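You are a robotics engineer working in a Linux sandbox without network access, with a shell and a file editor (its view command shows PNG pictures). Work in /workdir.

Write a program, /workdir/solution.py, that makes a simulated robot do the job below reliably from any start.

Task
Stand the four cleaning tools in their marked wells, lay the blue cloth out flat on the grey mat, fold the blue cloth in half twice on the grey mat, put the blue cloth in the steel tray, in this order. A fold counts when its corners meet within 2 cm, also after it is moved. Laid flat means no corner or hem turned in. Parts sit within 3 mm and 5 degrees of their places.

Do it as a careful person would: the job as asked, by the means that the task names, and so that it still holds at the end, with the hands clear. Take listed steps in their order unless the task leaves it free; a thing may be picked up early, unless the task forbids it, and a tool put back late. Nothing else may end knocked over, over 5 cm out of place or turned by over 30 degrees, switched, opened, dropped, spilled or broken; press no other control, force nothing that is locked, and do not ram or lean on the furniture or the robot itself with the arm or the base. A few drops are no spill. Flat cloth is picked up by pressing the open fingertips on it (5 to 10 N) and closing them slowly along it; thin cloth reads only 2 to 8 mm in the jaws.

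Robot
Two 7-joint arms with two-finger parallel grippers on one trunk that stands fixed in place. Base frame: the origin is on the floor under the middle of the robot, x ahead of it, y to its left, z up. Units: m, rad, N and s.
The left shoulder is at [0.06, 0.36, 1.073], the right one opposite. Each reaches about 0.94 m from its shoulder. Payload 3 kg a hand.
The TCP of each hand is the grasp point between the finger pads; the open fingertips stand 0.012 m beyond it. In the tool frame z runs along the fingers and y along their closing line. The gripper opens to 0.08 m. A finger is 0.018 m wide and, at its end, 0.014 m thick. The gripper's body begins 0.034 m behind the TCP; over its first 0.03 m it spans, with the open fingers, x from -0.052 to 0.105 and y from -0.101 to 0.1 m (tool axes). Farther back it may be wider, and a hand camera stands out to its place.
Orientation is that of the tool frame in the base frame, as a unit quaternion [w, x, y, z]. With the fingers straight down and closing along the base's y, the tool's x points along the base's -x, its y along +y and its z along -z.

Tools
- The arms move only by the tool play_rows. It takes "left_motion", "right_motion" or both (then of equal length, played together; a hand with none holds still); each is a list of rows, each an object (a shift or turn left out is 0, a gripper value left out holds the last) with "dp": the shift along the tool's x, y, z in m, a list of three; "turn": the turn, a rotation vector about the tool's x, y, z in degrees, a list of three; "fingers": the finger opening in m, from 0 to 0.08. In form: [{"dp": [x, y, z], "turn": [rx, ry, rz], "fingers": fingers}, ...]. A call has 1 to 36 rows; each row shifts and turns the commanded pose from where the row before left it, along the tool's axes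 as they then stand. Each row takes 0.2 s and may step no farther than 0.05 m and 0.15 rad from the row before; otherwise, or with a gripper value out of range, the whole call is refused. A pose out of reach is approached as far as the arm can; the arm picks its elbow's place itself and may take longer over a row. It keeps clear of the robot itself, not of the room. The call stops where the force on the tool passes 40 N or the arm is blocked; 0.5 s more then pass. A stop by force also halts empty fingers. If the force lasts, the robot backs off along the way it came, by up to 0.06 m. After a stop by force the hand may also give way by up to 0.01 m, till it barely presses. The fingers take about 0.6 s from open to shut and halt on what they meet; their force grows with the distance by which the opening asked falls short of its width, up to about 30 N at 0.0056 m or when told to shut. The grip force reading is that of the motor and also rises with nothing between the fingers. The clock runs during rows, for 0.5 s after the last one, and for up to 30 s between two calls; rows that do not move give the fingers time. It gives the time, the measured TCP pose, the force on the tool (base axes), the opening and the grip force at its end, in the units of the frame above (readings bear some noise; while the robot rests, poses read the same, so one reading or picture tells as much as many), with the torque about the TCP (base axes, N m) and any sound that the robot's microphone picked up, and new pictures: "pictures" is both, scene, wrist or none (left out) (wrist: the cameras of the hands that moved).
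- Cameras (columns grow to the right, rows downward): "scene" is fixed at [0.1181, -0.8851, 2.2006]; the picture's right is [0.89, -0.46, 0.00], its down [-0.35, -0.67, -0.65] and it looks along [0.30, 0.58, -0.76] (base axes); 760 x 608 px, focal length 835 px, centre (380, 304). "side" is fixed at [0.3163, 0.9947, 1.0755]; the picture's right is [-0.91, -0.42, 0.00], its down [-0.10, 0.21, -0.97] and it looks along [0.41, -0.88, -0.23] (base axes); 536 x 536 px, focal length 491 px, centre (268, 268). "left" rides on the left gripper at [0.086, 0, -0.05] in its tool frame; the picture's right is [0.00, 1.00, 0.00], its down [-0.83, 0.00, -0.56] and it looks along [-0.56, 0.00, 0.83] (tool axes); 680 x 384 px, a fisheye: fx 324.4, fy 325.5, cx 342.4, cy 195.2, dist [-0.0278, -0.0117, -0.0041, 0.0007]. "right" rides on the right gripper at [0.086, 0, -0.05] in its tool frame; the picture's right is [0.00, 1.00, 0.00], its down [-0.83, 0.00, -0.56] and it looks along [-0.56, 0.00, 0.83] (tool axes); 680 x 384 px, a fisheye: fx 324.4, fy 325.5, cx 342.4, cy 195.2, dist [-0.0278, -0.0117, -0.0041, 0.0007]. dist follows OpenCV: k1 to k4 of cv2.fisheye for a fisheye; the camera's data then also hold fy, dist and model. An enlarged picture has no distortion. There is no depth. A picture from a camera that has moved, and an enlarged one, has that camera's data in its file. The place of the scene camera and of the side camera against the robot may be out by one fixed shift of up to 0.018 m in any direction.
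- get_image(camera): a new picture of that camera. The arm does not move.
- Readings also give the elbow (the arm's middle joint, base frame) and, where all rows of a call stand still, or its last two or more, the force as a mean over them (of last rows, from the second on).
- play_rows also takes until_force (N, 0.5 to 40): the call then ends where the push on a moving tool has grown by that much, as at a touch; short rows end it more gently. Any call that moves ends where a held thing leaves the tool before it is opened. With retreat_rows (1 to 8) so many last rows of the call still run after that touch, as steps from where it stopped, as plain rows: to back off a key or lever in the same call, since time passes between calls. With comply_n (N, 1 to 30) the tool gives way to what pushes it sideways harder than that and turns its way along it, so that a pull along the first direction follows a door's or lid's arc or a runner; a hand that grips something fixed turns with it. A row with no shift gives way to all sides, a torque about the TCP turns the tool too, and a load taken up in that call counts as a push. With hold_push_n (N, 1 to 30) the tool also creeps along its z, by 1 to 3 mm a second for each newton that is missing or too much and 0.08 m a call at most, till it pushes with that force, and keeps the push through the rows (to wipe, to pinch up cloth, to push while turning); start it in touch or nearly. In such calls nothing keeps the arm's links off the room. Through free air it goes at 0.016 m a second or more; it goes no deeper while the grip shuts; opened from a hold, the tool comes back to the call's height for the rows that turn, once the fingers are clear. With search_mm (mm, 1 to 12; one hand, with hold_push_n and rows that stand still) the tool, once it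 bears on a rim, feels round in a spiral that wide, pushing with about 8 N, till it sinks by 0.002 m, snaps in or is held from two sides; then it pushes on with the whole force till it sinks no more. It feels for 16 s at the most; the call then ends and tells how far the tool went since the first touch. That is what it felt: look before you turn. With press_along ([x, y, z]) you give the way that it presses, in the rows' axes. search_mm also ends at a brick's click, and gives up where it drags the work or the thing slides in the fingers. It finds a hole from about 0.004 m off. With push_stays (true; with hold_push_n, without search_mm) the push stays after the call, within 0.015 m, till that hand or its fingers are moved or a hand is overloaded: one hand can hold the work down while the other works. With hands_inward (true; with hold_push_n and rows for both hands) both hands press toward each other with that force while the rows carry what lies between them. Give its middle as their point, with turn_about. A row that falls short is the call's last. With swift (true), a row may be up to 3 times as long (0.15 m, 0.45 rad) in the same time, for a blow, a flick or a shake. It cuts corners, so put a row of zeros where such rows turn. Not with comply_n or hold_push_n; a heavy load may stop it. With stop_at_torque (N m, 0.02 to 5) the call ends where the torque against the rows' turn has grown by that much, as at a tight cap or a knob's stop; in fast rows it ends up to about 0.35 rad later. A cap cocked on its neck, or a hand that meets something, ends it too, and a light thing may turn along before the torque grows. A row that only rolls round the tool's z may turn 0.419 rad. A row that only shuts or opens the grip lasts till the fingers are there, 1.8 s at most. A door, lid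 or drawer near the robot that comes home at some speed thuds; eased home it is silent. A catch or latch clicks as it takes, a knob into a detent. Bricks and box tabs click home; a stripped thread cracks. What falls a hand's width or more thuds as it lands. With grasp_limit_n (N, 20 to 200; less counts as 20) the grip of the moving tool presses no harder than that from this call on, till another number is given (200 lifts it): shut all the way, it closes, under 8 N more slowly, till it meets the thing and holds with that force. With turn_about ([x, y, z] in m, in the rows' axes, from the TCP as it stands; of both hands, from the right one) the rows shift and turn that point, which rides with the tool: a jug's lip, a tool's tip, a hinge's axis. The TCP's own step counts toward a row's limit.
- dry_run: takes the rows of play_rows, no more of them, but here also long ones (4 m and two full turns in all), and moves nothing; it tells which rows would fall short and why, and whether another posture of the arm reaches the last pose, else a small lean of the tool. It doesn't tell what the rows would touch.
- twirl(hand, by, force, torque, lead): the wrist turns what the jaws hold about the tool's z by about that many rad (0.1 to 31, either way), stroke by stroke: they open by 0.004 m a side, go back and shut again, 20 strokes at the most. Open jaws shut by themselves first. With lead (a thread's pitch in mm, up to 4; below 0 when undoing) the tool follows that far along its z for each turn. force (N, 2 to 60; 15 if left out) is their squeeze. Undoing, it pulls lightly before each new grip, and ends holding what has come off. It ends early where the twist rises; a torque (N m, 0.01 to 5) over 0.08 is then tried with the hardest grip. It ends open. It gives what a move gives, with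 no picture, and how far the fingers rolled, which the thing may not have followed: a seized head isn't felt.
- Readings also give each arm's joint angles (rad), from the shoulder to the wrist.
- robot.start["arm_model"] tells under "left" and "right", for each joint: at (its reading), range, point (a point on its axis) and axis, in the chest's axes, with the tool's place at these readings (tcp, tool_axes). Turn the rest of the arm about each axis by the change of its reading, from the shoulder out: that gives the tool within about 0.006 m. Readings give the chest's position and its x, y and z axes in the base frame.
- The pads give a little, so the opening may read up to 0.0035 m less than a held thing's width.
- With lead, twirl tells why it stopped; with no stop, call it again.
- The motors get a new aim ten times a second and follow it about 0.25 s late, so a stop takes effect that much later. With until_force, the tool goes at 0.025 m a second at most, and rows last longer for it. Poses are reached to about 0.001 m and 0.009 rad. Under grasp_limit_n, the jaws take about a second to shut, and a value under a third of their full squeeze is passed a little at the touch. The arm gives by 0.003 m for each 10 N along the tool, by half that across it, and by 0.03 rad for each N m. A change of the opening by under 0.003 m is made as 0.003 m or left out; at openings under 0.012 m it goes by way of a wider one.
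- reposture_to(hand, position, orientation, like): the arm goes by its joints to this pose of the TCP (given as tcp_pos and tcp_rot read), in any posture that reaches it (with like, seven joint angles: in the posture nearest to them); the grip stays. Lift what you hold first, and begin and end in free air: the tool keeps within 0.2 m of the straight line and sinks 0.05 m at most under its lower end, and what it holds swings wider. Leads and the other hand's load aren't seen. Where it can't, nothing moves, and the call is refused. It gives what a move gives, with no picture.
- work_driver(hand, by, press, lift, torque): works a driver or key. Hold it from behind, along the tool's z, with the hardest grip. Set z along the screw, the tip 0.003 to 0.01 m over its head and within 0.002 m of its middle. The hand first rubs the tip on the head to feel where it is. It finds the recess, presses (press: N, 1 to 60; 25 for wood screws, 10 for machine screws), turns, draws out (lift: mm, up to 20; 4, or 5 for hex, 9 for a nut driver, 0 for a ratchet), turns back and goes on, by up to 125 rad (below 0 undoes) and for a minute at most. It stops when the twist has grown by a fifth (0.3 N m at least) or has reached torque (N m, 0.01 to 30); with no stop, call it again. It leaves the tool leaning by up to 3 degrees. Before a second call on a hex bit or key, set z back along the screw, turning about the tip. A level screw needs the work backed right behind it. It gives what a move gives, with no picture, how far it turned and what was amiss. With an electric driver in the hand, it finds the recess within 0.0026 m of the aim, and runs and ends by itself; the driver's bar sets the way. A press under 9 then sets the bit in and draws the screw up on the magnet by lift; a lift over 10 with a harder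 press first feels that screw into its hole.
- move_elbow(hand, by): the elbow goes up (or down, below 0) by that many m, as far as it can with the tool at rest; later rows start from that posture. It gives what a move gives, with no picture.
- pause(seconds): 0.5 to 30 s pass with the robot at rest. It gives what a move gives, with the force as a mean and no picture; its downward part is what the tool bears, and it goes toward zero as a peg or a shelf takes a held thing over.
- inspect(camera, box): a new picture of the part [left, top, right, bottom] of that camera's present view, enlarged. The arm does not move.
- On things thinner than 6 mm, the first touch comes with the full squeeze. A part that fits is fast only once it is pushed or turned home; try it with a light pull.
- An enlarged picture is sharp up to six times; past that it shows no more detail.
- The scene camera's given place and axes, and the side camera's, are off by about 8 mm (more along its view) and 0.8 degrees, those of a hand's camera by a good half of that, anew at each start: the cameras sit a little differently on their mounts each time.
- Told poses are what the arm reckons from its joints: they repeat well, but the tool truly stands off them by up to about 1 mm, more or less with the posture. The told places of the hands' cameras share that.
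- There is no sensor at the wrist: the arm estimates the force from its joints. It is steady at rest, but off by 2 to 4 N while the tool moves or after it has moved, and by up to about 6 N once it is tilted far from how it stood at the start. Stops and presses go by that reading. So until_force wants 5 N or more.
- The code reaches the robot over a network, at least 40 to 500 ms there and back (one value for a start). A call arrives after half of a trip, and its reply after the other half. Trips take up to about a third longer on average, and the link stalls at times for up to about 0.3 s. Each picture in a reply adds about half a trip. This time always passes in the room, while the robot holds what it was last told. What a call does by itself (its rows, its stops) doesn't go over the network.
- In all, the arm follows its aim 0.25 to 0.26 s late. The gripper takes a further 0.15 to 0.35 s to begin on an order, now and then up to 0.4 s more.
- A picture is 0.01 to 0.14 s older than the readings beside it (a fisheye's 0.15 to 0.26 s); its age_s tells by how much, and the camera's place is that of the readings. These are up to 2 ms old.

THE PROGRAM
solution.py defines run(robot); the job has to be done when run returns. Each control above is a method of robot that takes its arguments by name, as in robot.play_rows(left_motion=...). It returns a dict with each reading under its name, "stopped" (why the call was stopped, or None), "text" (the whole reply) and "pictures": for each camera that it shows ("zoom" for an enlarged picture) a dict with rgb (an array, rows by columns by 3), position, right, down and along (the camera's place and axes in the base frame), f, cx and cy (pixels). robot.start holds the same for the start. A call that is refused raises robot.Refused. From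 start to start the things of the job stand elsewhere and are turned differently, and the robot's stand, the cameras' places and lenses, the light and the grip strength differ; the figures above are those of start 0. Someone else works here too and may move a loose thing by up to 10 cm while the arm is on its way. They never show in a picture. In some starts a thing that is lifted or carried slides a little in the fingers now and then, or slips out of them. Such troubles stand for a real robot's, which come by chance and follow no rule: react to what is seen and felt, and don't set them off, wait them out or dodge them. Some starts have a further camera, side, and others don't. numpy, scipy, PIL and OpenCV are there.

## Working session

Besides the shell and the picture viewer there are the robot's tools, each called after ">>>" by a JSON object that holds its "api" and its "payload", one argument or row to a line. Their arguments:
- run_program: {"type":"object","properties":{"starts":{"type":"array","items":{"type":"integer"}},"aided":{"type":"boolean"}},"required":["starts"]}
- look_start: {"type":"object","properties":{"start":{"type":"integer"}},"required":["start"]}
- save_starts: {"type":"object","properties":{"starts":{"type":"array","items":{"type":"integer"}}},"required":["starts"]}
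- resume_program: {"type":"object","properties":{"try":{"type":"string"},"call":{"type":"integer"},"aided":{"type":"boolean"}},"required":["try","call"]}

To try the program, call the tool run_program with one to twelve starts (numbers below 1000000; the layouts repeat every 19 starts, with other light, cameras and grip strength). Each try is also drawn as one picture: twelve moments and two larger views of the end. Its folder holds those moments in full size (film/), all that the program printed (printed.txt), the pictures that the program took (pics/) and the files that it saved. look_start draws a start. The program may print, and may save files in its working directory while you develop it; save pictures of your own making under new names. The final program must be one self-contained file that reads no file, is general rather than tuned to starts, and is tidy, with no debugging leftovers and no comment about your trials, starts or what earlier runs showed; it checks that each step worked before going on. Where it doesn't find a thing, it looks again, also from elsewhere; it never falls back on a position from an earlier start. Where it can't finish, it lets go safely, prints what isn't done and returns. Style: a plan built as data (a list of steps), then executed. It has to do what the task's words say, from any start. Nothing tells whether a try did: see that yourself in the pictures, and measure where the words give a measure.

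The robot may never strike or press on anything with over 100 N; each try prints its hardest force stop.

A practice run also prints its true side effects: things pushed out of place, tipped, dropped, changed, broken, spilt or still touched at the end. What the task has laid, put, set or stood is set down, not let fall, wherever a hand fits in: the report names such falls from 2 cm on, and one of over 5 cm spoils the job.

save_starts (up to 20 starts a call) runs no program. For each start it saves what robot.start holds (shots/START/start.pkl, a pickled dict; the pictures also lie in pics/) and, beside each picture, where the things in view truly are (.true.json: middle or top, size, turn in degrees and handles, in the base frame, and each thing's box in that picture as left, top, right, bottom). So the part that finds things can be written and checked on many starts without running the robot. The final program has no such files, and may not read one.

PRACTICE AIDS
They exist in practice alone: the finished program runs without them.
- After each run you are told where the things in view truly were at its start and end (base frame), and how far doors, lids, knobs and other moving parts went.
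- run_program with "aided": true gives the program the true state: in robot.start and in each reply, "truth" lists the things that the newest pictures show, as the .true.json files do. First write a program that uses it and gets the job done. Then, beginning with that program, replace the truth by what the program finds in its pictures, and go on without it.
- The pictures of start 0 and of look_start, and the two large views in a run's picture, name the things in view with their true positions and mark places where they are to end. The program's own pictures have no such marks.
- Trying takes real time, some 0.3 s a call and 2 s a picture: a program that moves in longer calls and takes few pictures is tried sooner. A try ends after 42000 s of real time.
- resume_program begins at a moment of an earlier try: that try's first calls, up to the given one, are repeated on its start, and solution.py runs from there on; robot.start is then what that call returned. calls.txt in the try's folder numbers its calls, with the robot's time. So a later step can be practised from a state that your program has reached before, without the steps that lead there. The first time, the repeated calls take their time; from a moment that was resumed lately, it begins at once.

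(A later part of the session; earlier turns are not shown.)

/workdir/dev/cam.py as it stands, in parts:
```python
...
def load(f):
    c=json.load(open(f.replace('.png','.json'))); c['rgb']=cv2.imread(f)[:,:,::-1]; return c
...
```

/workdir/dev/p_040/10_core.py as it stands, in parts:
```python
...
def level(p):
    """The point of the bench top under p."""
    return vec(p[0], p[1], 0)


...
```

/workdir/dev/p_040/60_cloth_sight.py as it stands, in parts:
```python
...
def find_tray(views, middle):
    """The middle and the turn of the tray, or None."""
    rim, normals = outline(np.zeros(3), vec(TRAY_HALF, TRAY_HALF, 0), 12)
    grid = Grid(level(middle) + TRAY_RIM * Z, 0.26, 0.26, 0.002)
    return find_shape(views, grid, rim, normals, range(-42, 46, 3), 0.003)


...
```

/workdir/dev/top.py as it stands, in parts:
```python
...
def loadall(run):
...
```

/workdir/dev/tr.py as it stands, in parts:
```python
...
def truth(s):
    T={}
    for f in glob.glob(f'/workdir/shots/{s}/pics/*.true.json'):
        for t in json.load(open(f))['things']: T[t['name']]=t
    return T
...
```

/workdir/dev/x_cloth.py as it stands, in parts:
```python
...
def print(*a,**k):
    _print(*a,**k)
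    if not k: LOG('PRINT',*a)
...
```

```bash
cd /workdir; cat dev/p/50_rack.py
```

```text
# ---------------------------------------------------------------------------- standing the tools

TOOL_SEARCHES = (   # views, and the middle and reach of the area searched, from the middle of the mat
    ((Pose(vec(0.1, 0.26, 0.3), 90), Pose(vec(-0.12, 0.26, 0.3), 90), Pose(vec(-0.16, 0.35, 0.3), 0)),
     vec(0.05, 0.33, 0), (0.3, 0.18)),
    ((Pose(vec(0.02, 0.35, 0.32), 0), Pose(vec(0, 0.36, 0.32), -90), Pose(vec(-0.16, 0.36, 0.32), -90)),
     vec(0.05, 0.24, 0), (0.32, 0.32)),
    ((Pose(vec(-0.2, 0.05, 0.36), 0), Pose(vec(0, 0.05, 0.36), 0), Pose(vec(0, 0.1, 0.36), -90),
      Pose(vec(0, 0.46, 0.36), 90), Pose(vec(-0.15, 0.5, 0.36), 0)),
     vec(0.05, 0.2, 0), (0.34, 0.55)),
)
CLOSE_VIEWS = (Pose(vec(0, 0.02, 0.19), -90), Pose(vec(0, 0, 0.19), 0), Pose(vec(0, -0.02, 0.19), 80))
ABOVE_RIM = (0.026, 1)  # the heights on a tool that show when it stands in its well
OVER_TOOLS = 0.15       # a height at which the fingers pass over all the tools
BODY = vec(-0.052, 0, -0.3), vec(0.105, 0.101, -0.034)


def clearance(pose, opening, points):
    """The least distance between the hand and some points; below 0 if one is inside."""
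    local = (points - pose.at) @ pose.axes
    local[:, 1] = abs(local[:, 1])
    flare = 0.5 * np.clip(FINGERTIP - local[:, 2:], 0, 0.046) * Y
    finger = vec(-0.01, opening / 2, -0.034), vec(0.01, opening / 2 + 0.014, FINGERTIP) + flare
    gaps = [np.maximum(low - local, local - high) for low, high in (BODY, finger)]
    return min((np.linalg.norm(gap.clip(0), axis=1) + gap.max(1).clip(None, 0)).min() for gap in gaps)


def lowest(pose):
    """The height of the lowest corner of the hand's body."""
    return min((pose.at + pose.axes @ vec(end[0], 0, BODY[1][2]))[2] for end in BODY)


def setting_pose(goal, held, yaw):
    """The pose in which the hand gives a held tool a stance."""
    plumb = Pose(np.zeros(3), yaw)
    axes = Rotation.align_vectors([goal.axis], [held.in_room(plumb).axis])[0].as_matrix() @ plumb.axes
    return Pose.of(goal.foot - axes @ held.foot, axes, yaw)


def distance_to_line(points, start, end):
    along = np.clip((points - start) @ (end - start) / np.sum((end - start) ** 2), 0, 1)
    return np.linalg.norm(points - start - np.outer(along, end - start), axis=1).min()


class Racking:
    """Stands the tools in their wells, with the left hand."""

    def __init__(self, arms, scene):
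        self.arms, self.scene = arms, scene

    @property
    def pose(self):
        return self.arms.pose("left")

    def seat(self, tool):
        return Stance(self.scene.wells[tool] + WELL_FLOOR * Z, Z)

    def seated(self, tool):
        return tool in self.scene.stances and np.allclose(self.scene.stances[tool].foot, self.seat(tool).foot)

    def grounded(self, foot):
        """An upright stance on the bench, on the mat or on the plate that bears the wells."""
        wells = np.array(list(self.scene.wells.values()))
        on_plate = ((wells.min(0) - 0.035 < foot) & (foot < wells.max(0) + 0.035))[:2].all()
        on_mat = (abs(foot - self.scene.mat) < MAT_HALF)[:2].all()
        return Stance(level(foot) + (WELL_FLOOR * on_plate + MAT_TOP * on_mat) * Z, Z)

    def travel(self, goal, fingers=None):
        """Goes over the tools to a pose, and turns only where the leaflet is well away."""
        line = self.scene.mat[0] + 0.1
        start, end = (pose.at_height(max(pose.at[2], OVER_TOOLS + 0.0015 * np.linalg.norm(pose.tilt)))
                      for pose in (self.pose, goal))
        way = [start] + [pose.moved(min(0, line - pose.at[0]) * X) for pose in (start, end)] + [end, goal]
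        self.arms.follow({"left": way}, [1] * len(way), fingers)

    def feel_way(self, goal, force, step=0.005):
        """Goes slowly to a pose; tells whether the hand met something on the way."""
        count = int(np.linalg.norm(goal.at - self.pose.at) / step) + 1
        return self.arms.play(self.arms.rows({"left": [goal]}, [count]), until_force=force) is not None

    def note(self, tool, views, grid):
        """Looks for a tool in some views; tells whether it was found."""
        seat = self.seat(tool)
        if best_match(views, tool, seat[None], ABOVE_RIM)[1] > 0.35:
            self.travel(Pose(seat.at(0.16), 80), WIDE_OPEN)
            if self.sight(tool, seat, 0.008, ABOVE_RIM):
                self.scene.stances[tool] = seat
                return True
        stance, score = find_tool(views, tool, grid)
        self.scene.stances.pop(tool, None)
        if score > 1.05:
            self.scene.stances[tool] = self.grounded(stance.foot) if stance.upright else stance
        return score > 1.05

    def find_tools(self):
        """Finds the tools that are not in their wells yet, from more and more places if need be."""
        mat, views = self.scene.mat, []
        missing = [tool for tool in TOOLS if not self.seated(tool)]
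        for poses, middle, reach in TOOL_SEARCHES:
            if missing:
                self.travel(self.arms.in_reach("left", poses[0].moved(mat)), WIDE_OPEN)
                views += look_round(self.arms, "left", mat, poses)
                missing = [tool for tool in missing if not self.note(tool, views, Grid(mat + middle, *reach, 0.004))]

    def inspect(self, tool):
        """Measures a fallen tool from close above it."""
        middle = level(self.scene.stances[tool].at(tool.length / 2))
        over = middle + min(0, self.scene.mat[0] + 0.1 - middle[0]) * X
        self.travel(self.arms.in_reach("left", CLOSE_VIEWS[0].moved(over)), WIDE_OPEN)
        if not self.note(tool, look_round(self.arms, "left", over, CLOSE_VIEWS), Grid(middle, 0.09, 0.09, 0.003)):
            raise Trouble(f"the {tool.name} is not where it was")

    def rate(self, pose, opening, stance, obstacles):
        """How good a pose is for taking or setting down a tool: by the room round the hand,
        the camera's sight of the tool and the turn of the wrist."""
        above = pose.moved(0.06 * Z)
        if self.arms.allowed_yaw("left", pose) != pose.yaw or not all(self.arms.reaches("left", p) for p in (pose, above)):
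            return -np.inf
        room = min(clearance(pose.moved(lift * Z), opening, obstacles) for lift in (0, 0.025, 0.06))
        sight = distance_to_line(obstacles, stance.foot + 0.03 * stance.axis, above.at + above.axes @ CAMERA)
        return 100 * min(room, 0.008) + 10 * min(room, 0.02) + 10 * min(sight, 0.02) - abs(pose.yaw) / 1500

    def plan(self, tool):
        """(rating, pose for taking an upright tool, yaw for setting it into its well)."""
        stance, seat, obstacles, plans = self.scene.stances[tool], self.seat(tool), self.scene.obstacles(tool), []
        for pitch in (0, 6, -6, 12, -12, 18, -18, 24, -24):
            grips = [Pose(stance.foot + tool.grip * Z, yaw).leant(pitch, yaw) for yaw in range(-195, 120, 15)]
            held = stance.in_hand(grips[0])
            taking, grip = max(((self.rate(grip, tool.opening, stance, obstacles), grip) for grip in grips),
                               key=itemgetter(0))
            setting, yaw = max((self.rate(setting_pose(seat, held, other.yaw), tool.opening, seat, obstacles)
                                - abs(other.yaw - grip.yaw) / 1500, other.yaw) for other in grips)
            plans.append((min(taking, setting) + 0.1 * max(taking, setting) - abs(pitch) / 80, grip, yaw))
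        return max(plans, key=itemgetter(0))

    def sight(self, tool, stance, reach, heights=WHOLE):
        """Measures a tool again from where the hand is; gives None if it is not about there."""
        view = self.arms.look("left")
        found = fit_level([view], tool, stance, heights, reach + 0.003)
        there = paint_match(view, tool, found[None], heights)[0] > 0.6 and apart(found.foot, stance.foot) < reach
        return found if there else None

    def take(self, tool, grip, opening, hover):
        """Grips a tool, feeling the way down from a height, and gives its stance in the hand."""
        stance = self.scene.stances[tool]
        held = stance.in_hand(grip)
        self.travel(grip.moved((hover + 0.02) * Z), WIDE_OPEN)
        stance = self.sight(tool, stance, 0.01)
        if not stance:
            raise Trouble(f"the {tool.name} is not where it was")
        grip = grip.to(stance.foot - grip.axes @ held.foot)
        self.arms.move({"left": grip.moved(hover * Z)}, fingers=opening)
        self.arms.set_fingers(["left"], opening)
        if self.feel_way(grip, 6) and self.pose.at[2] > min(grip.at[2] + 0.01, 0.03):
            raise Trouble(f"the hand met something on its way down to the {tool.name}")
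        self.arms.set_fingers(["left"], 0)
        if not 0.004 < self.arms.opening("left") < opening - 0.008:
            raise Trouble(f"the fingers missed the {tool.name}")
        return held

    def look_at_held(self, tool, held):
        """Checks that the tool is still in the hand; gives its stance there, and the view."""
        view = self.arms.look("left")
        if self.arms.opening("left") < 0.002:
            raise Trouble(f"the {tool.name} slipped out of the fingers")
        return fit_held(view, tool, self.pose, held), view

    def route(self, tool, held, end):
        """The lowest and shortest clear way for a held tool, from here to over a pose."""
        obstacles = self.scene.obstacles(tool)

        def clear(start, goal):
            poses = [start.blend(goal, share) for share in np.linspace(0, 1, 20)]
            return all(clearance(pose, tool.opening - 0.016, obstacles) > 0.008
                       and distance_to_line(obstacles, held.in_room(pose).foot + tool.radius_above(0) * Z, pose.at)
                       > tool.radius_above(0) + 0.007 for pose in poses)

        for height in (0.038, 0.135):
            start, goal = (pose.moved((height - held.in_room(pose).foot[2]) * Z) for pose in (self.pose, end))
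            shifts = sorted(Grid(np.zeros(3), 0.12, 0.12, 0.04).points.reshape(-1, 3), key=np.linalg.norm)
            for shift, share in itertools.product(shifts, (0.5, 0, 1)):
                turned_so = start.blend(goal, share)
                via = turned_so.to(start.blend(goal, 0.5).at + shift)
                if self.arms.reaches("left", via) and clear(start, via) and clear(via, goal):
                    return [start, via, goal]
        return [start, start.blend(goal, 0.5), goal]

    def carry(self, tool, held, end):
        start, via, goal = self.route(tool, held, end)
        self.arms.move({"left": start}, 0.015)
        legs = [int(apart(one.at, other.at) / 0.02) + 1 for one, other in ((start, via), (via, goal))]
        self.arms.follow({"left": [via, goal]}, legs)

    def insert(self, tool, held, yaw):
        """Lowers the tool into its well, and aims anew after each touch of the rim.
        Gives the tool's stance in the hand, and whether it went in."""
        seat = self.seat(tool)
        for miss in (0 * X, 0 * X, *(0.0015 * heading(yaw + turn) for turn in (0, 180, 90, 270))):
            held, _ = self.look_at_held(tool, held)
            self.arms.move({"left": setting_pose(seat, held, yaw).moved(0.028 * Z)}, 0.015)
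            held, view = self.look_at_held(tool, held)
            foot = fit_level([view], tool, held.in_room(self.pose), (0, 0.03)).foot
            well, _ = find_well([view], tool, seat.foot, (0.003, 0.003), 0.0002, level(view.camera()[0] - foot))
            self.arms.move({"left": self.pose.moved(level(well - foot) + miss - 0.004 * Z)}, 0.002)
            self.feel_way(self.pose.moved((WELL_FLOOR - 0.003 - held.in_room(self.pose).foot[2]) * Z), 9, 0.003)
            if held.in_room(self.pose).foot[2] < WELL_FLOOR + 0.007:
                return held, True
            self.arms.move({"left": self.pose.moved(0.014 * Z)}, 0.007)
        return held, False

    def let_go(self, tool):
        self.arms.set_fingers(["left"], tool.opening)
        self.arms.move({"left": self.pose.moved(0.06 * Z)}, 0.02)
        self.arms.set_fingers(["left"], WIDE_OPEN)

    def stand_in_well(self, tool, grip, yaw):
        origin = self.scene.stances[tool]
        held = self.take(tool, grip, tool.opening, 0.05)
        self.carry(tool, held, setting_pose(self.seat(tool), held, yaw))
        held, went_in = self.insert(tool, held, yaw)
        if not went_in:
            back = setting_pose(origin, held, grip.yaw)
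            self.carry(tool, held, back)
            self.feel_way(back.moved(-0.01 * Z), 6)
        self.let_go(tool)
        if not self.sight(tool, self.seat(tool), 0.008, ABOVE_RIM):
            raise Trouble(f"the {tool.name} did not go into its well")
        self.scene.stances[tool] = self.seat(tool)

    def grips_on_fallen(self, tool, stance, heights, pitches):
        """(rating, grip, opening) for grips across a fallen tool."""
        obstacles = self.scene.obstacles(tool)
        for height, turn, pitch in itertools.product(heights, range(-360, 361, 180), pitches):
            at, yaw = stance.at(height), bearing(stance.axis) + turn
            grip = Pose(level(at) + max(at[2], 0.018) * Z, yaw).leant(pitch, yaw)
            opening = 2 * tool.radius_near(height) + 0.018
            if lowest(grip) > 0.006:
                rating = min(self.rate(grip, opening, stance, obstacles), 0.8)
                yield rating - abs(height - 0.035) - abs(pitch) / 900, grip, opening

    def places_on_mat(self, tool):
        """(rating, stance) for standing a tool on the mat, or laying it where it can be stood up from."""
        obstacles = self.scene.obstacles(tool)
        for x, y in itertools.product((-0.12, -0.04), (0.06, 0, -0.06)):
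            spot = self.scene.mat + vec(x, y, MAT_TOP)
            room = min(0.15, distance_to_line(obstacles, spot, spot + 0.01 * X)) - 0.1 * abs(y) + 0.01 * x
            yield 0.4 + room, Stance(spot, Z)
            for turn in (-90, 90):
                axis = heading(bearing(spot - SHOULDER["left"]) + turn)
                lying = Stance(spot + tool.radius_above(0) * Z - tool.length / 2 * axis, axis)
                if any(rating > 0.6 and lying.in_hand(grip).axis[0] < 0
                       for rating, grip, _ in self.grips_on_fallen(tool, lying, [tool.grip], [-42])):
                    yield room, lying

    def rescues(self, tool):
        """Ways to take a fallen tool to the mat, as (rating, grip, opening, pose for letting go).
        It is stood up where the grip allows that, and else laid down to be gripped anew."""
        stance, places = self.scene.stances[tool], list(self.places_on_mat(tool))
        grips = self.grips_on_fallen(tool, stance, (tool.grip, 0.045, 0.03, 0.012), (0, 17, -14, -28, -42))
        for (rating, grip, opening), (bonus, goal) in itertools.product([g for g in grips if g[0] > -2], places):
            held, outward = stance.in_hand(grip), bearing(goal.foot - SHOULDER["left"])
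            for end in (setting_pose(goal, held, outward + turn) for turn in (-90, 90)):
                if lowest(end) > 0.006 and np.linalg.norm(end.tilt) < 55 and self.arms.reaches("left", end):
                    yield rating + bonus, grip, opening, end

    def rescue(self, tool):
        self.inspect(tool)
        if self.scene.stances[tool].upright:
            return
        rating, grip, opening, end = max(self.rescues(tool), key=itemgetter(0), default=(-np.inf,) * 4)
        if rating < -1:
            raise Trouble(f"there is no room to take the fallen {tool.name}")
        held = self.take(tool, grip, opening, 0.11)
        self.arms.move({"left": self.pose.moved(0.06 * Z)}, 0.015)
        self.travel(end.moved(0.025 * Z))
        self.feel_way(end.moved(-0.01 * Z), 6, 0.003)
        stance = held.in_room(self.pose)
        self.scene.stances[tool] = self.grounded(stance.foot) if stance.upright else stance
        self.arms.move({"left": self.pose.moved(0.001 * Z)})
        self.arms.set_fingers(["left"], min(WIDE_OPEN, opening + 0.02))
        self.arms.move({"left": self.pose.moved(-0.05 * self.pose.axes[:, 2])}, 0.015)

    def next_move(self):
        waiting = [tool for tool in self.scene.stances if not self.seated(tool)]
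        fallen = [tool for tool in waiting if not self.scene.stances[tool].upright]
        plans = [(tool, *self.plan(tool)) for tool in waiting if tool not in fallen]
        tool, rating, grip, yaw = max(plans, key=lambda plan: min(plan[1], 1.1) - plan[0].length,
                                      default=(None, -1, None, None))
        if fallen and (rating < 0 or max((way[0] for way in self.rescues(fallen[0])), default=0) > 0.45):
            self.rescue(fallen[0])
        elif rating < 0:
            raise Trouble(f"there is no room to take the {tool.name}")
        else:
            self.stand_in_well(tool, grip, yaw)

    def stand_all(self):
        self.find_tools()
        for _ in range(3 * len(TOOLS)):
            if not all(map(self.seated, self.scene.stances)):
                self.next_move()
        missing = [tool.name for tool in TOOLS if not self.seated(tool)]
        if missing:
            raise Trouble(f"the {missing[0]} is not in its well")

    def recover(self):
        """Frees the hand after trouble, without letting anything fall."""
        if self.arms.opening("left") > 0.003 and self.arms.reply["left_grasp_force"] > 10:
            self.feel_way(self.pose.at_height(0.015), 6)
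        self.arms.set_fingers(["left"], np.clip(self.arms.opening("left") + 0.016, 0.04, WIDE_OPEN))
        self.arms.rise(["left"], OVER_TOOLS + 0.03)
```

```bash
cd /workdir; python3 - <<'EOF'
import pickle,glob,re,json,numpy as np
S={}
for s in range(19):
    T={}
    for f in glob.glob(f'shots/{s}/pics/*.true.json'):
        j=json.load(open(f)); j=j if isinstance(j,list) else j.get('things',j)
        for t in j: T[t['name']]=t
    S[s]=T
n=0
for d in sorted(glob.glob('runs/03[0-9]_start*')+glob.glob('runs/04[0-4]_start*')+glob.glob('runs/05[01]_start*')):
    try: V=pickle.load(open(d+'/views.pkl','rb')); V[0]['truth']
    except Exception: continue
    s=int(d.split('start')[1])%19; n+=1
    for name in ('dust blower','dropper bottle','swab tube','lens brush','steel tray','grey mat','blue cloth'):
        c=lambda t:np.array(t.get('centre',t.get('top')))
        P=[c(v['truth'][name]) for v in V if name in v['truth']]
        if P and name in S[s] and np.linalg.norm((P[0]-c(S[s][name]))[:2])>.006: print(d,name,P[0],c(S[s][name]))
print(n)
EOF
cd dev; python3 - <<'EOF'
from top import *
for d in sorted(glob.glob('/workdir/runs/044_start*')+glob.glob('/workdir/runs/040_start*')):
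    run=d.split('/')[-1]; V=loadall(run); v=V[max(V)][0]
    if v.hand!='right': continue
    t=np.array(v.truth['steel tray'].get('centre')); r=find_tray([v],level(t)+[.03,-.02,0])
    print(run,None if r is None else (((r[0]-t)[:2]*1e3).round(1),round(r[1],1)))
EOF
```

```text
109
040_start38 (array([0., 2.]), 0)Traceback (most recent call last):
  File "<stdin>", line 5, in <module>
  File "/workdir/dev/p/10_core.py", line 47, in level
    return vec(p[0], p[1], 0)
               ~^^^
IndexError: too many indices for array: array is 0-dimensional, but 1 were indexed
```

```bash
cd /workdir; sed -n 30,109p dev/p/20_mat.py; cat dev/p/30_tools.py
```

```text
    normals = np.repeat([X, Y, -X, -Y], count, 0)
    return centre + half * (normals + np.tile(shares, 4)[:, None] * np.cross(Z, normals)), normals


def mosaic(views, grid, tone):
    """The middle value of a tone over all views that show each point; nan where none does."""
    layers = [np.ma.array(tone(view.colours(grid.points)), mask=~view.shows(grid.points)) for view in views]
    return np.ma.median(np.ma.array(layers), 0).filled(np.nan)


def find_shape(views, grid, rim, normals, turns, gap):
    """The place and turn at which a light shape with this rim stands out best from the dark
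    bench, or None."""
    light = np.log(mosaic(views, grid, brightness) + 0.02)
    border = int(abs(rim).max() * 1.5 / grid.step)
    rows, columns = light.shape
    light = np.pad(light, border, constant_values=np.nan)

    def beside(offset):
        row, column = border + np.rint(offset[:2] / grid.step).astype(int)
        return light[row:row + rows, column:column + columns]

    def contrast(turn):
        steps = [beside(point - gap * normal) - beside(point + gap * normal)
                 for point, normal in zip(rim @ turned(-turn * Z), normals @ turned(-turn * Z))]
        return np.nan_to_num(np.tanh(np.array(steps) / 0.4), nan=0.2).mean(0)

    score, turn = max(((contrast(turn), turn) for turn in turns), key=lambda pair: pair[0].max())
    return (level(grid.best(score)), turn) if score.max() > 0.55 else None


def find_mat(views):
    grid = Grid(vec(0.66, 0.12, MAT_TOP), 0.5, 0.6, 0.004)
    found = find_shape(views, grid, *outline(np.zeros(3), MAT_HALF, 16), [0], 0.006)
    return found and found[0]


def find_leaflet(views, mat):
    """Points on the instruction card that leans behind the mat, from its lower left corner."""
    rim = np.r_[np.outer(np.linspace(0.008, 0.3, 18), -Y), np.outer(np.linspace(0.006, 0.02, 6), X)]
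    normals = np.repeat([-X, Y], [18, 6], 0)
    found = find_shape(views, Grid(mat + vec(0.28, 0.2, 0), 0.11, 0.3, 0.003), rim, normals, range(-12, 13, 2), 0.005)
    corner, turn = found or (mat + vec(0.2, 0.36, 0), 0)
    along, up = np.mgrid[0:0.43:0.01, 0:0.27:0.01].reshape(2, -1, 1)
    return corner + (along * -Y + up * vec(0.55, 0, 1)) @ turned(-turn * Z)


def calibrate(arms, hand, views, mat, doubt):
    """Fits the camera's mount and the bench's height to the mat's edges in several views,
    and balances the camera's colours on the mat. The doubt is how far the mat's place may
    be out so far. Gives the middle of the mat."""
    prior = vec(*[0.005] * 3, *[0.6] * 3, doubt, doubt, doubt / 2)
    start = vec(*np.zeros(6), mat[0], mat[1], arms.bench_height)

    def adopt(values):
        arms.mount[hand], arms.bench_height = values[:6], values[8]
        return vec(values[6], values[7], MAT_TOP)

    def misses(values, edges):
        centre = adopt(values)
        return np.concatenate([((view.points(pixels, MAT_TOP) - centre - MAT_HALF * normals) * normals).sum(1)
                               for view, pixels, normals in edges])

    values = start
    for reach in (0.013, 0.005, 0.003):
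        rim, normals = outline(adopt(values), MAT_HALF, 30)
        edges = []
        for view in views:
            found, fall = trace(view, rim, normals, reach, brightness)
            good = (fall > 0.1) & (np.linalg.norm(rim - view.camera()[0], axis=1) < 0.55)
            edges.append((view, view.pixels(found[good]), normals[good]))
        values = least_squares(lambda v: np.r_[misses(v, edges) / 0.0005, (v - start) / prior],
                               values, loss="soft_l1", x_scale=prior).x
    left_over = abs(misses(values, edges))
    if len(left_over) < 100 or np.median(left_over) > 0.001:
        raise Trouble(f"the mat's edges do not fit in the {hand} camera")
    face = Grid(adopt(values), 0.15, 0.15, 0.01).points
    arms.grey[hand] = arms.grey[hand] * np.median(
        np.concatenate([view.colours(face)[view.shows(face)] for view in views]), 0)
    return level(values[6:8])
# ---------------------------------------------------------------------------- finding tools and wells

@dataclass(frozen=True)
class Paint:
    """A colour by its hue, and by its ranges of saturation and brightness (the mat's is 1)."""
    hue: float
    leeway: float
    saturation: tuple
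    light: tuple

    @property
    def weight(self):
        """How much it tells: white is found in many other places."""
        return 1.0 if self.saturation[0] else 0.35

    def likeness(self, colours):
        light = brightness(colours) + 1e-6
        red, green, blue = np.moveaxis(colours, -1, 0) / (3 * light)
        a, b = red - (green + blue) / 2, 0.866 * (green - blue)
        off = wrap(np.degrees(np.arctan2(b, a)) - self.hue) / self.leeway
        saturation = np.hypot(a, b)
        paler = (saturation - saturation.clip(*self.saturation)) / (0.012 + 0.12 * self.saturation[0])
        darker = np.log(light / light.clip(*self.light)) / 0.14
        return np.exp(-np.square(off * off) - paler * paler - darker * darker)


RED = Paint(3, 10, (0.28, 1), (0.18, 1.1))
BROWN = Paint(23, 11, (0.2, 1), (0.12, 0.8))
YELLOW = Paint(56, 18, (0.17, 1), (0.28, 1.5))
GREEN = Paint(131, 14, (0.18, 1), (0.22, 1.1))
MINT = Paint(130, 42, (0.04, 0.1), (0.55, 1.7))
WHITE = Paint(0, 999, (0, 0.055), (0.62, 2.5))


@dataclass(frozen=True)
class Tool:
    """A round tool, as bands from its foot up: (top height, lower radius, upper radius, paint)."""
    name: str
    grip: float         # the height at which the fingers take it
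    bands: tuple

    @property
    def length(self):
        return self.bands[-1][0]

    @property
    def foot_radius(self):
        return self.bands[0][1]

    @property
    def opening(self):
        """How far the fingers open to pass down on both sides of it."""
        return 2 * self.radius_above(self.grip - FINGERTIP) + 0.016

    @property
    def mark(self):
        """The most colourful of its paints."""
        return max((band[3] for band in self.bands if band[3]), key=lambda paint: paint.saturation)

    def slices(self, step):
        """(height, radius, slope of the wall, paint) all along the tool."""
        bottom = 0
        for top, lower, upper, paint in self.bands:
            count, slope = int((top - bottom) / step) + 1, (upper - lower) / (top - bottom)
            for rise in (top - bottom) * (np.arange(count) + 0.5) / count:
                yield bottom + rise, lower + slope * rise, slope, paint
            bottom = top

    def rings(self):
        """(height, radius, paint, 1 if the paint lies above and else -1) where the colour changes."""
        yield 0.0013, self.foot_radius, self.bands[0][3], 1
        for (height, *_, below), (_, radius, _, above) in zip(self.bands, self.bands[1:]):
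            if above is not below:
                yield (height, radius, below, -1) if above in (None, WHITE) else (height, radius, above, 1)

    def radius_above(self, height):
        return max(radius for at, radius, *_ in self.slices(0.002) if at > height)

    def radius_near(self, height):
        return max(radius for at, radius, *_ in self.slices(0.002) if abs(at - height) < 0.016)

    def surface(self, stance):
        """Points all over the tool, for keeping clear of it."""
        first = unit(np.cross(stance.axis, vec(0.3, 0.9, 0.3)))
        around = turned(np.outer(range(0, 360, 60), stance.axis)) @ first
        circles = [part[:2] for part in self.slices(0.008)] + [(self.length, self.bands[-1][2])]
        return np.concatenate([stance.foot + height * stance.axis + radius * around for height, radius in circles])


TOOLS = (
    Tool("dust blower", 0.0925, (
        (0.020, 0.019, 0.019, RED), (0.027, 0.019, 0.0215, RED), (0.034, 0.0215, 0.023, RED),
        (0.043, 0.023, 0.0237, RED), (0.052, 0.0237, 0.023, RED), (0.061, 0.023, 0.0205, RED),
        (0.070, 0.0205, 0.0157, RED), (0.078, 0.0157, 0.007, RED), (0.115, 0.0057, 0.002, None))),
    Tool("dropper bottle", 0.077, (
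        (0.0245, 0.015, 0.015, BROWN), (0.0507, 0.0153, 0.0153, WHITE), (0.057, 0.015, 0.015, BROWN),
        (0.0653, 0.015, 0.009, BROWN), (0.078, 0.009, 0.009, WHITE), (0.090, 0.009, 0.003, WHITE))),
    Tool("swab tube", 0.090, (
        (0.0357, 0.011, 0.011, WHITE), (0.0606, 0.0113, 0.0113, MINT), (0.086, 0.011, 0.011, WHITE),
        (0.098, 0.012, 0.012, GREEN))),
    Tool("lens brush", 0.0725, (
        (0.064, 0.008, 0.008, YELLOW), (0.077, 0.0054, 0.0054, None), (0.092, 0.005, 0.0075, None),
        (0.103, 0.0075, 0.004, None))),
)
WELL_RIM = 0.024
WELL_FLOOR = 0.006
WELL_ROOM = 0.003       # from a tool's foot to the middle of its well's wall
WHOLE = (0, 1)          # the range of heights on a tool that takes in all of it


@dataclass(frozen=True)
class Stance:
    """Where a tool's foot is and which way its top points; or many such guesses."""
    foot: np.ndarray
    axis: np.ndarray

    def __getitem__(self, index):
        return Stance(self.foot[index], self.axis[index])

    @property
    def upright(self):
        return self.axis[2] > 0.97

    def at(self, height):
        return self.foot + height * self.axis

    @staticmethod
    def all_of(feet, axes):
        feet, axes = np.broadcast_arrays(feet, axes)
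        return Stance(feet.reshape(-1, 3), axes.reshape(-1, 3))

    def shifted(self, reach, step):
        return Stance.all_of(Grid(self.foot, reach, reach, step).points, self.axis)

    def in_hand(self, pose):
        return Stance((self.foot - pose.at) @ pose.axes, self.axis @ pose.axes)

    def in_room(self, pose):
        return Stance(pose.at + self.foot @ pose.axes.T, self.axis @ pose.axes.T)

    def seen_from(self, view):
        """Unit vectors across the tool: toward the camera and sideways."""
        side = unit(np.cross(self.axis, view.camera()[0] - self.foot))
        return np.cross(side, self.axis), side


def paint_match(view, tool, guesses, heights=WHOLE):
    """How well the tool's paints show on each guess and not beside it; nan if out of sight."""
    front, side = guesses.seen_from(view)
    scores, in_sight = {}, []
    for height, radius, _, paint in tool.slices(0.0095):
        if paint and heights[0] <= height < heights[1]:
            middle = guesses.at(height)
            points = np.stack([middle + radius * (0.87 * front + k * 0.5 * side) for k in (-1, 1)]
                              + [middle + k * (1.2 * radius + 0.005) * side for k in (-1, 1)], 1)
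            like = paint.likeness(view.colours(points))
            scores.setdefault(paint, []).append(like[:, :2].mean(1) * (1 - 0.6 * paint.weight * like[:, 2:].mean(1)))
            in_sight.append(view.shows(middle))
    score = np.average([np.log(np.mean(part, 0) + 0.05) for part in scores.values()], 0,
                       [paint.weight for paint in scores])
    return np.where(np.all(in_sight, 0), np.exp(score), np.nan)


def edge_match(view, tool, guesses, heights=WHOLE, sides=(-1, 1)):
    """How sharply the tool's paints end at each guess's outline and rings."""
    camera, (front, side) = view.camera()[0], guesses.seen_from(view)
    distance, above = (((camera - guesses.foot) * way).sum(1, keepdims=True) for way in (front, guesses.axis))
    edges = []      # (height, offset from the axis, direction into the paint, paint)
    for height, radius, slope, paint in tool.slices(0.007):
        forward = ((radius + slope * (above - height)) / distance).clip(-1, 1)
        for k in sides if paint else ():
            outward = forward * front + k * np.sqrt(1 - forward ** 2) * side
            edges.append((height, radius * outward, unit(slope * guesses.axis - outward), paint))
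    for height, radius, paint, way in tool.rings():
        for angle in np.radians(np.linspace(-55, 55, 11)):
            outward = np.cos(angle) * front + np.sin(angle) * side
            along = np.cross(guesses.axis, outward)
            inward = way * unit(np.cross(camera - guesses.at(height) - radius * outward, along))
            edges.append((height, radius * outward, inward, paint))
    edges = [edge for edge in edges if heights[0] <= edge[0] < heights[1]]
    points = np.stack([guesses.at(height) + out for height, out, *_ in edges], 1)
    inward = np.stack([edge[2] for edge in edges], 1) * np.linalg.norm(camera - points, axis=-1, keepdims=True)
    deep, inner, outer = (view.colours(points + angle * inward) for angle in (0.009, 0.0025, -0.0025))
    like = np.stack([edge[3].likeness(deep[:, k]) for k, edge in enumerate(edges)], 1)
    change = np.linalg.norm(outer - deep, axis=-1) - np.linalg.norm(inner - deep, axis=-1)
    return ((0.2 + like) * np.tanh(change / 0.3) * view.shows(points)).mean(1)


def match(view, tool, guesses, heights=WHOLE):
    return np.nan_to_num(paint_match(view, tool, guesses, heights)) + edge_match(view, tool, guesses, heights)


def best_match(views, tool, guesses, heights=WHOLE):
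    """The guess whose paints fit best, and how well; the worst of three or more views is excused."""
    scores = np.sort([paint_match(view, tool, guesses, heights) for view in views], 0)
    count = np.isfinite(scores).sum(0)
    scores[0, count > 2] = np.nan
    score = np.nansum(scores, 0) / np.maximum(count - (count > 2), min(2, len(views)))
    return guesses[np.argmax(score)], score.max()


def fit_level(views, tool, stance, heights=WHOLE, reach=0.004):
    """Shifts a stance a little, without raising or turning it, onto the tool's outline."""
    for reach, step in ((reach, 0.0006), (0.0009, 0.00015)):
        guesses = stance.shifted(reach, step)
        stance = guesses[np.argmax(sum(match(view, tool, guesses, heights) for view in views))]
    return stance


def fit_freely(views, tool, stance):
    """Moves both ends of a stance onto the tool, in smaller and smaller steps."""
    chance = np.random.default_rng(0)
    for spread in np.geomspace(0.006, 0.0004, 14):
        ends = np.array([stance.foot, stance.foot + tool.length * stance.axis])
        ends = ends + spread * (chance.normal(size=(400, 1, 3)) + chance.normal(size=(400, 2, 3))) / 2
        guesses = Stance(ends[:, 0], unit(ends[:, 1] - ends[:, 0]))
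        stance = guesses[np.argmax(sum(match(view, tool, guesses) for view in views))]
    return stance


def fit_held(view, tool, pose, held):
    """The stance in the hand of a tool that may have slid or swung between the fingers.
    It is taken to be unchanged unless another stance fits clearly better."""
    height = -held.foot @ held.axis
    pivot, best, scores = held.foot + height * held.axis, np.zeros(3), []
    for steps, counts in (((0.0005, 0.4, 0.0005), (2, 2, 3)), ((0.001, 0.7, 0.0007), (18, 20, 2)),
                          ((0.0003, 0.15, 0.0002), (4, 5, 4))):
        changes = best + steps * np.array(list(itertools.product(*(range(-n, n + 1) for n in counts))))
        slide, swing, aside = changes.T[..., None]
        axes = turned(swing * Y) @ held.axis
        guesses = Stance(pivot + aside * Y - (height + slide) * axes, axes)
        score = edge_match(view, tool, guesses.in_room(pose), (0, tool.grip - 0.003), sides=())
        best = changes[np.argmax(score)]
        scores.append(score.max())
    return Stance(guesses.foot[np.argmax(score)] - best[2] * Y, axes[np.argmax(score)]) \
        if scores[-1] > 1.2 * scores[0] else held


def right_way_round(views, tool, stance):
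    """Where the paints look alike from both ends, the bare part tells which is the top."""
    bare = [height for height, *_, paint in tool.slices(0.004) if not paint]

    def merit(guess):
        middles = guess.foot + np.outer(bare, guess.axis)
        changes = [[0]]
        for view in views:
            side = 0.011 * guess.seen_from(view)[1]
            around = view.colours(middles + np.array([side, -side, 0.045 * guess.axis])[:, None])
            changes.append(np.linalg.norm(around - view.colours(middles), axis=-1).min(0)[view.shows(middles)])
        return 2 * np.concatenate(changes).clip(0, 0.4).mean() + outline_score(views, tool, guess)

    if not bare:
        return stance
    return max(stance, fit_freely(views, tool, Stance(stance.at(bare[0]), -stance.axis)), key=merit)


def outline_score(views, tool, stance):
    return np.mean([edge_match(view, tool, stance[None])[0] for view in views])


def fallen_guesses(views, tool, grid):
    """Sets of stances near where the tool's colour shows: first lying, then propped up."""
    shown = np.mean([tool.mark.likeness(view.colours(grid.points + 0.012 * Z)) * view.shows(grid.points)
                     for view in views], 0)
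    nearby = grid.points[cv2.dilate(shown, np.ones((25, 25))) > min(0.3, 0.9 * shown.max())]
    for slope in np.radians([0, 20, -20]):
        axes = np.array([np.cos(slope) * heading(angle) + np.sin(slope) * Z for angle in range(0, 360, 12)])
        height = tool.radius_above(0) * np.cos(slope) + tool.length / 2 * abs(np.sin(slope))
        middles = nearby[::len(nearby) // 2000 + 1, None] + height * Z
        yield Stance.all_of(middles - tool.length / 2 * axes, axes)


def find_tool(views, tool, grid):
    """A tool's stance, upright or fallen, and how well it shows: 1 at the least for a true find."""
    found, colour_fit = (None, 0), 0
    for tries, guesses in enumerate(itertools.chain([Stance.all_of(grid.points, Z)],
                                                    fallen_guesses(views, tool, grid))):
        stance, score = best_match(views, tool, guesses)
        if score > max(0.3, colour_fit - 0.3):
            clear = [view for view in views if paint_match(view, tool, stance[None])[0] > 0.25]
            stance = (fit_freely if tries else fit_level)(clear, tool, stance)
            if stance.axis[2] < 0.5:
                stance = right_way_round(clear, tool, stance)
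            score = max(score, best_match(views, tool, stance[None])[1])
            merit = score + outline_score(clear, tool, stance) - 0.04 * tries
            if merit > found[1] and min(stance.foot[2], stance.at(tool.length)[2]) > -0.008:
                found, colour_fit = (stance, merit), score
        if found[1] > 1.55:
            break
    return found


def find_well(views, tool, centre, reach, step, half=np.zeros(3)):
    """The middle of the light rim that suits a tool's foot, and how clearly it shows.
    Given a direction, only the half of the rim on that side is used."""
    radius = tool.foot_radius + WELL_ROOM
    size = radius + 0.005
    grid = Grid(level(centre) + WELL_RIM * Z, reach[0] + size, reach[1] + size, step)
    around = Grid(np.zeros(3), size, size, step).points
    ring = np.linalg.norm(around, axis=-1) - radius
    parts = [np.exp(-((ring - offset) / 0.0008) ** 2) * (around @ half >= 0) for offset in (0, -0.003, 0.003)]
    light = np.nan_to_num(np.log(mosaic(views, grid, brightness).clip(0.3, 1.25)))
    rim, inside, outside = (cv2.filter2D(light, -1, part / part.sum()) for part in parts)
    score = rim - 0.5 * (inside + outside) - 0.2 * abs(inside - outside)
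    score[(abs(grid.points - centre)[..., :2] > reach).any(-1)] = -1
    return level(grid.best(score)), score.max()
```

```bash
cd /workdir; ls; ls dev dev/p; wc -l dev/p/*.py; cat dev/build.sh
```

```text
dev
pics
runs
shots
solution.py
start0
dev:
S.pkl
base.py
base2.py
base3.py
base4.py
base5.py
base6.py
base7.py
base8.py
base9.py
build.sh
cam.py
crop.py
dr.py
dr2.py
draw_off_mat.txt
f2.py
fn.py
l.sh
lay.py
lay2.py
lay3.py
lg.sh
m.py
m0.jpg
m1.jpg
m2.jpg
m3.jpg
mk.sh
mkres.py
mont.py
n.py
o.jpg
o2.jpg
off.py
p
p_035
p_039
p_040
pin.sh
smoke.py
sumr.py
t1.py
t2.py
t3.py
t4.py
t5.py
t6.py
t7.py
t8.py
t9.py
top.py
tr.py
x_cloth.py
x_collect.py
x_kin.py
x_lay.py
x_log.py
x_pin.py
x_pk.py
x_prof.py
x_res.py
x_tools.py
zm.py

dev/p:
10_core.py
20_mat.py
30_tools.py
40_survey.py
50_rack.py
60_cloth_sight.py
70_cloth.py
90_plan.py
  299 dev/p/10_core.py
  109 dev/p/20_mat.py
  306 dev/p/30_tools.py
   62 dev/p/40_survey.py
  310 dev/p/50_rack.py
  104 dev/p/60_cloth_sight.py
  369 dev/p/70_cloth.py
   60 dev/p/90_plan.py
 1619 total
#!/bin/bash
# build.sh [extra dev file]: concatenates dev/p/*.py (and the extra) into solution.py
cd /workdir; python3 - "$@" <<'PY'
import glob,sys,ast
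s='\n\n'.join(open(f).read().rstrip('\n')+'\n' for f in sorted(glob.glob('dev/p/*.py'))+sys.argv[1:])
ast.parse(s); open('solution.py','w').write(s); print(s.count('\n'),'lines')
PY
date
```

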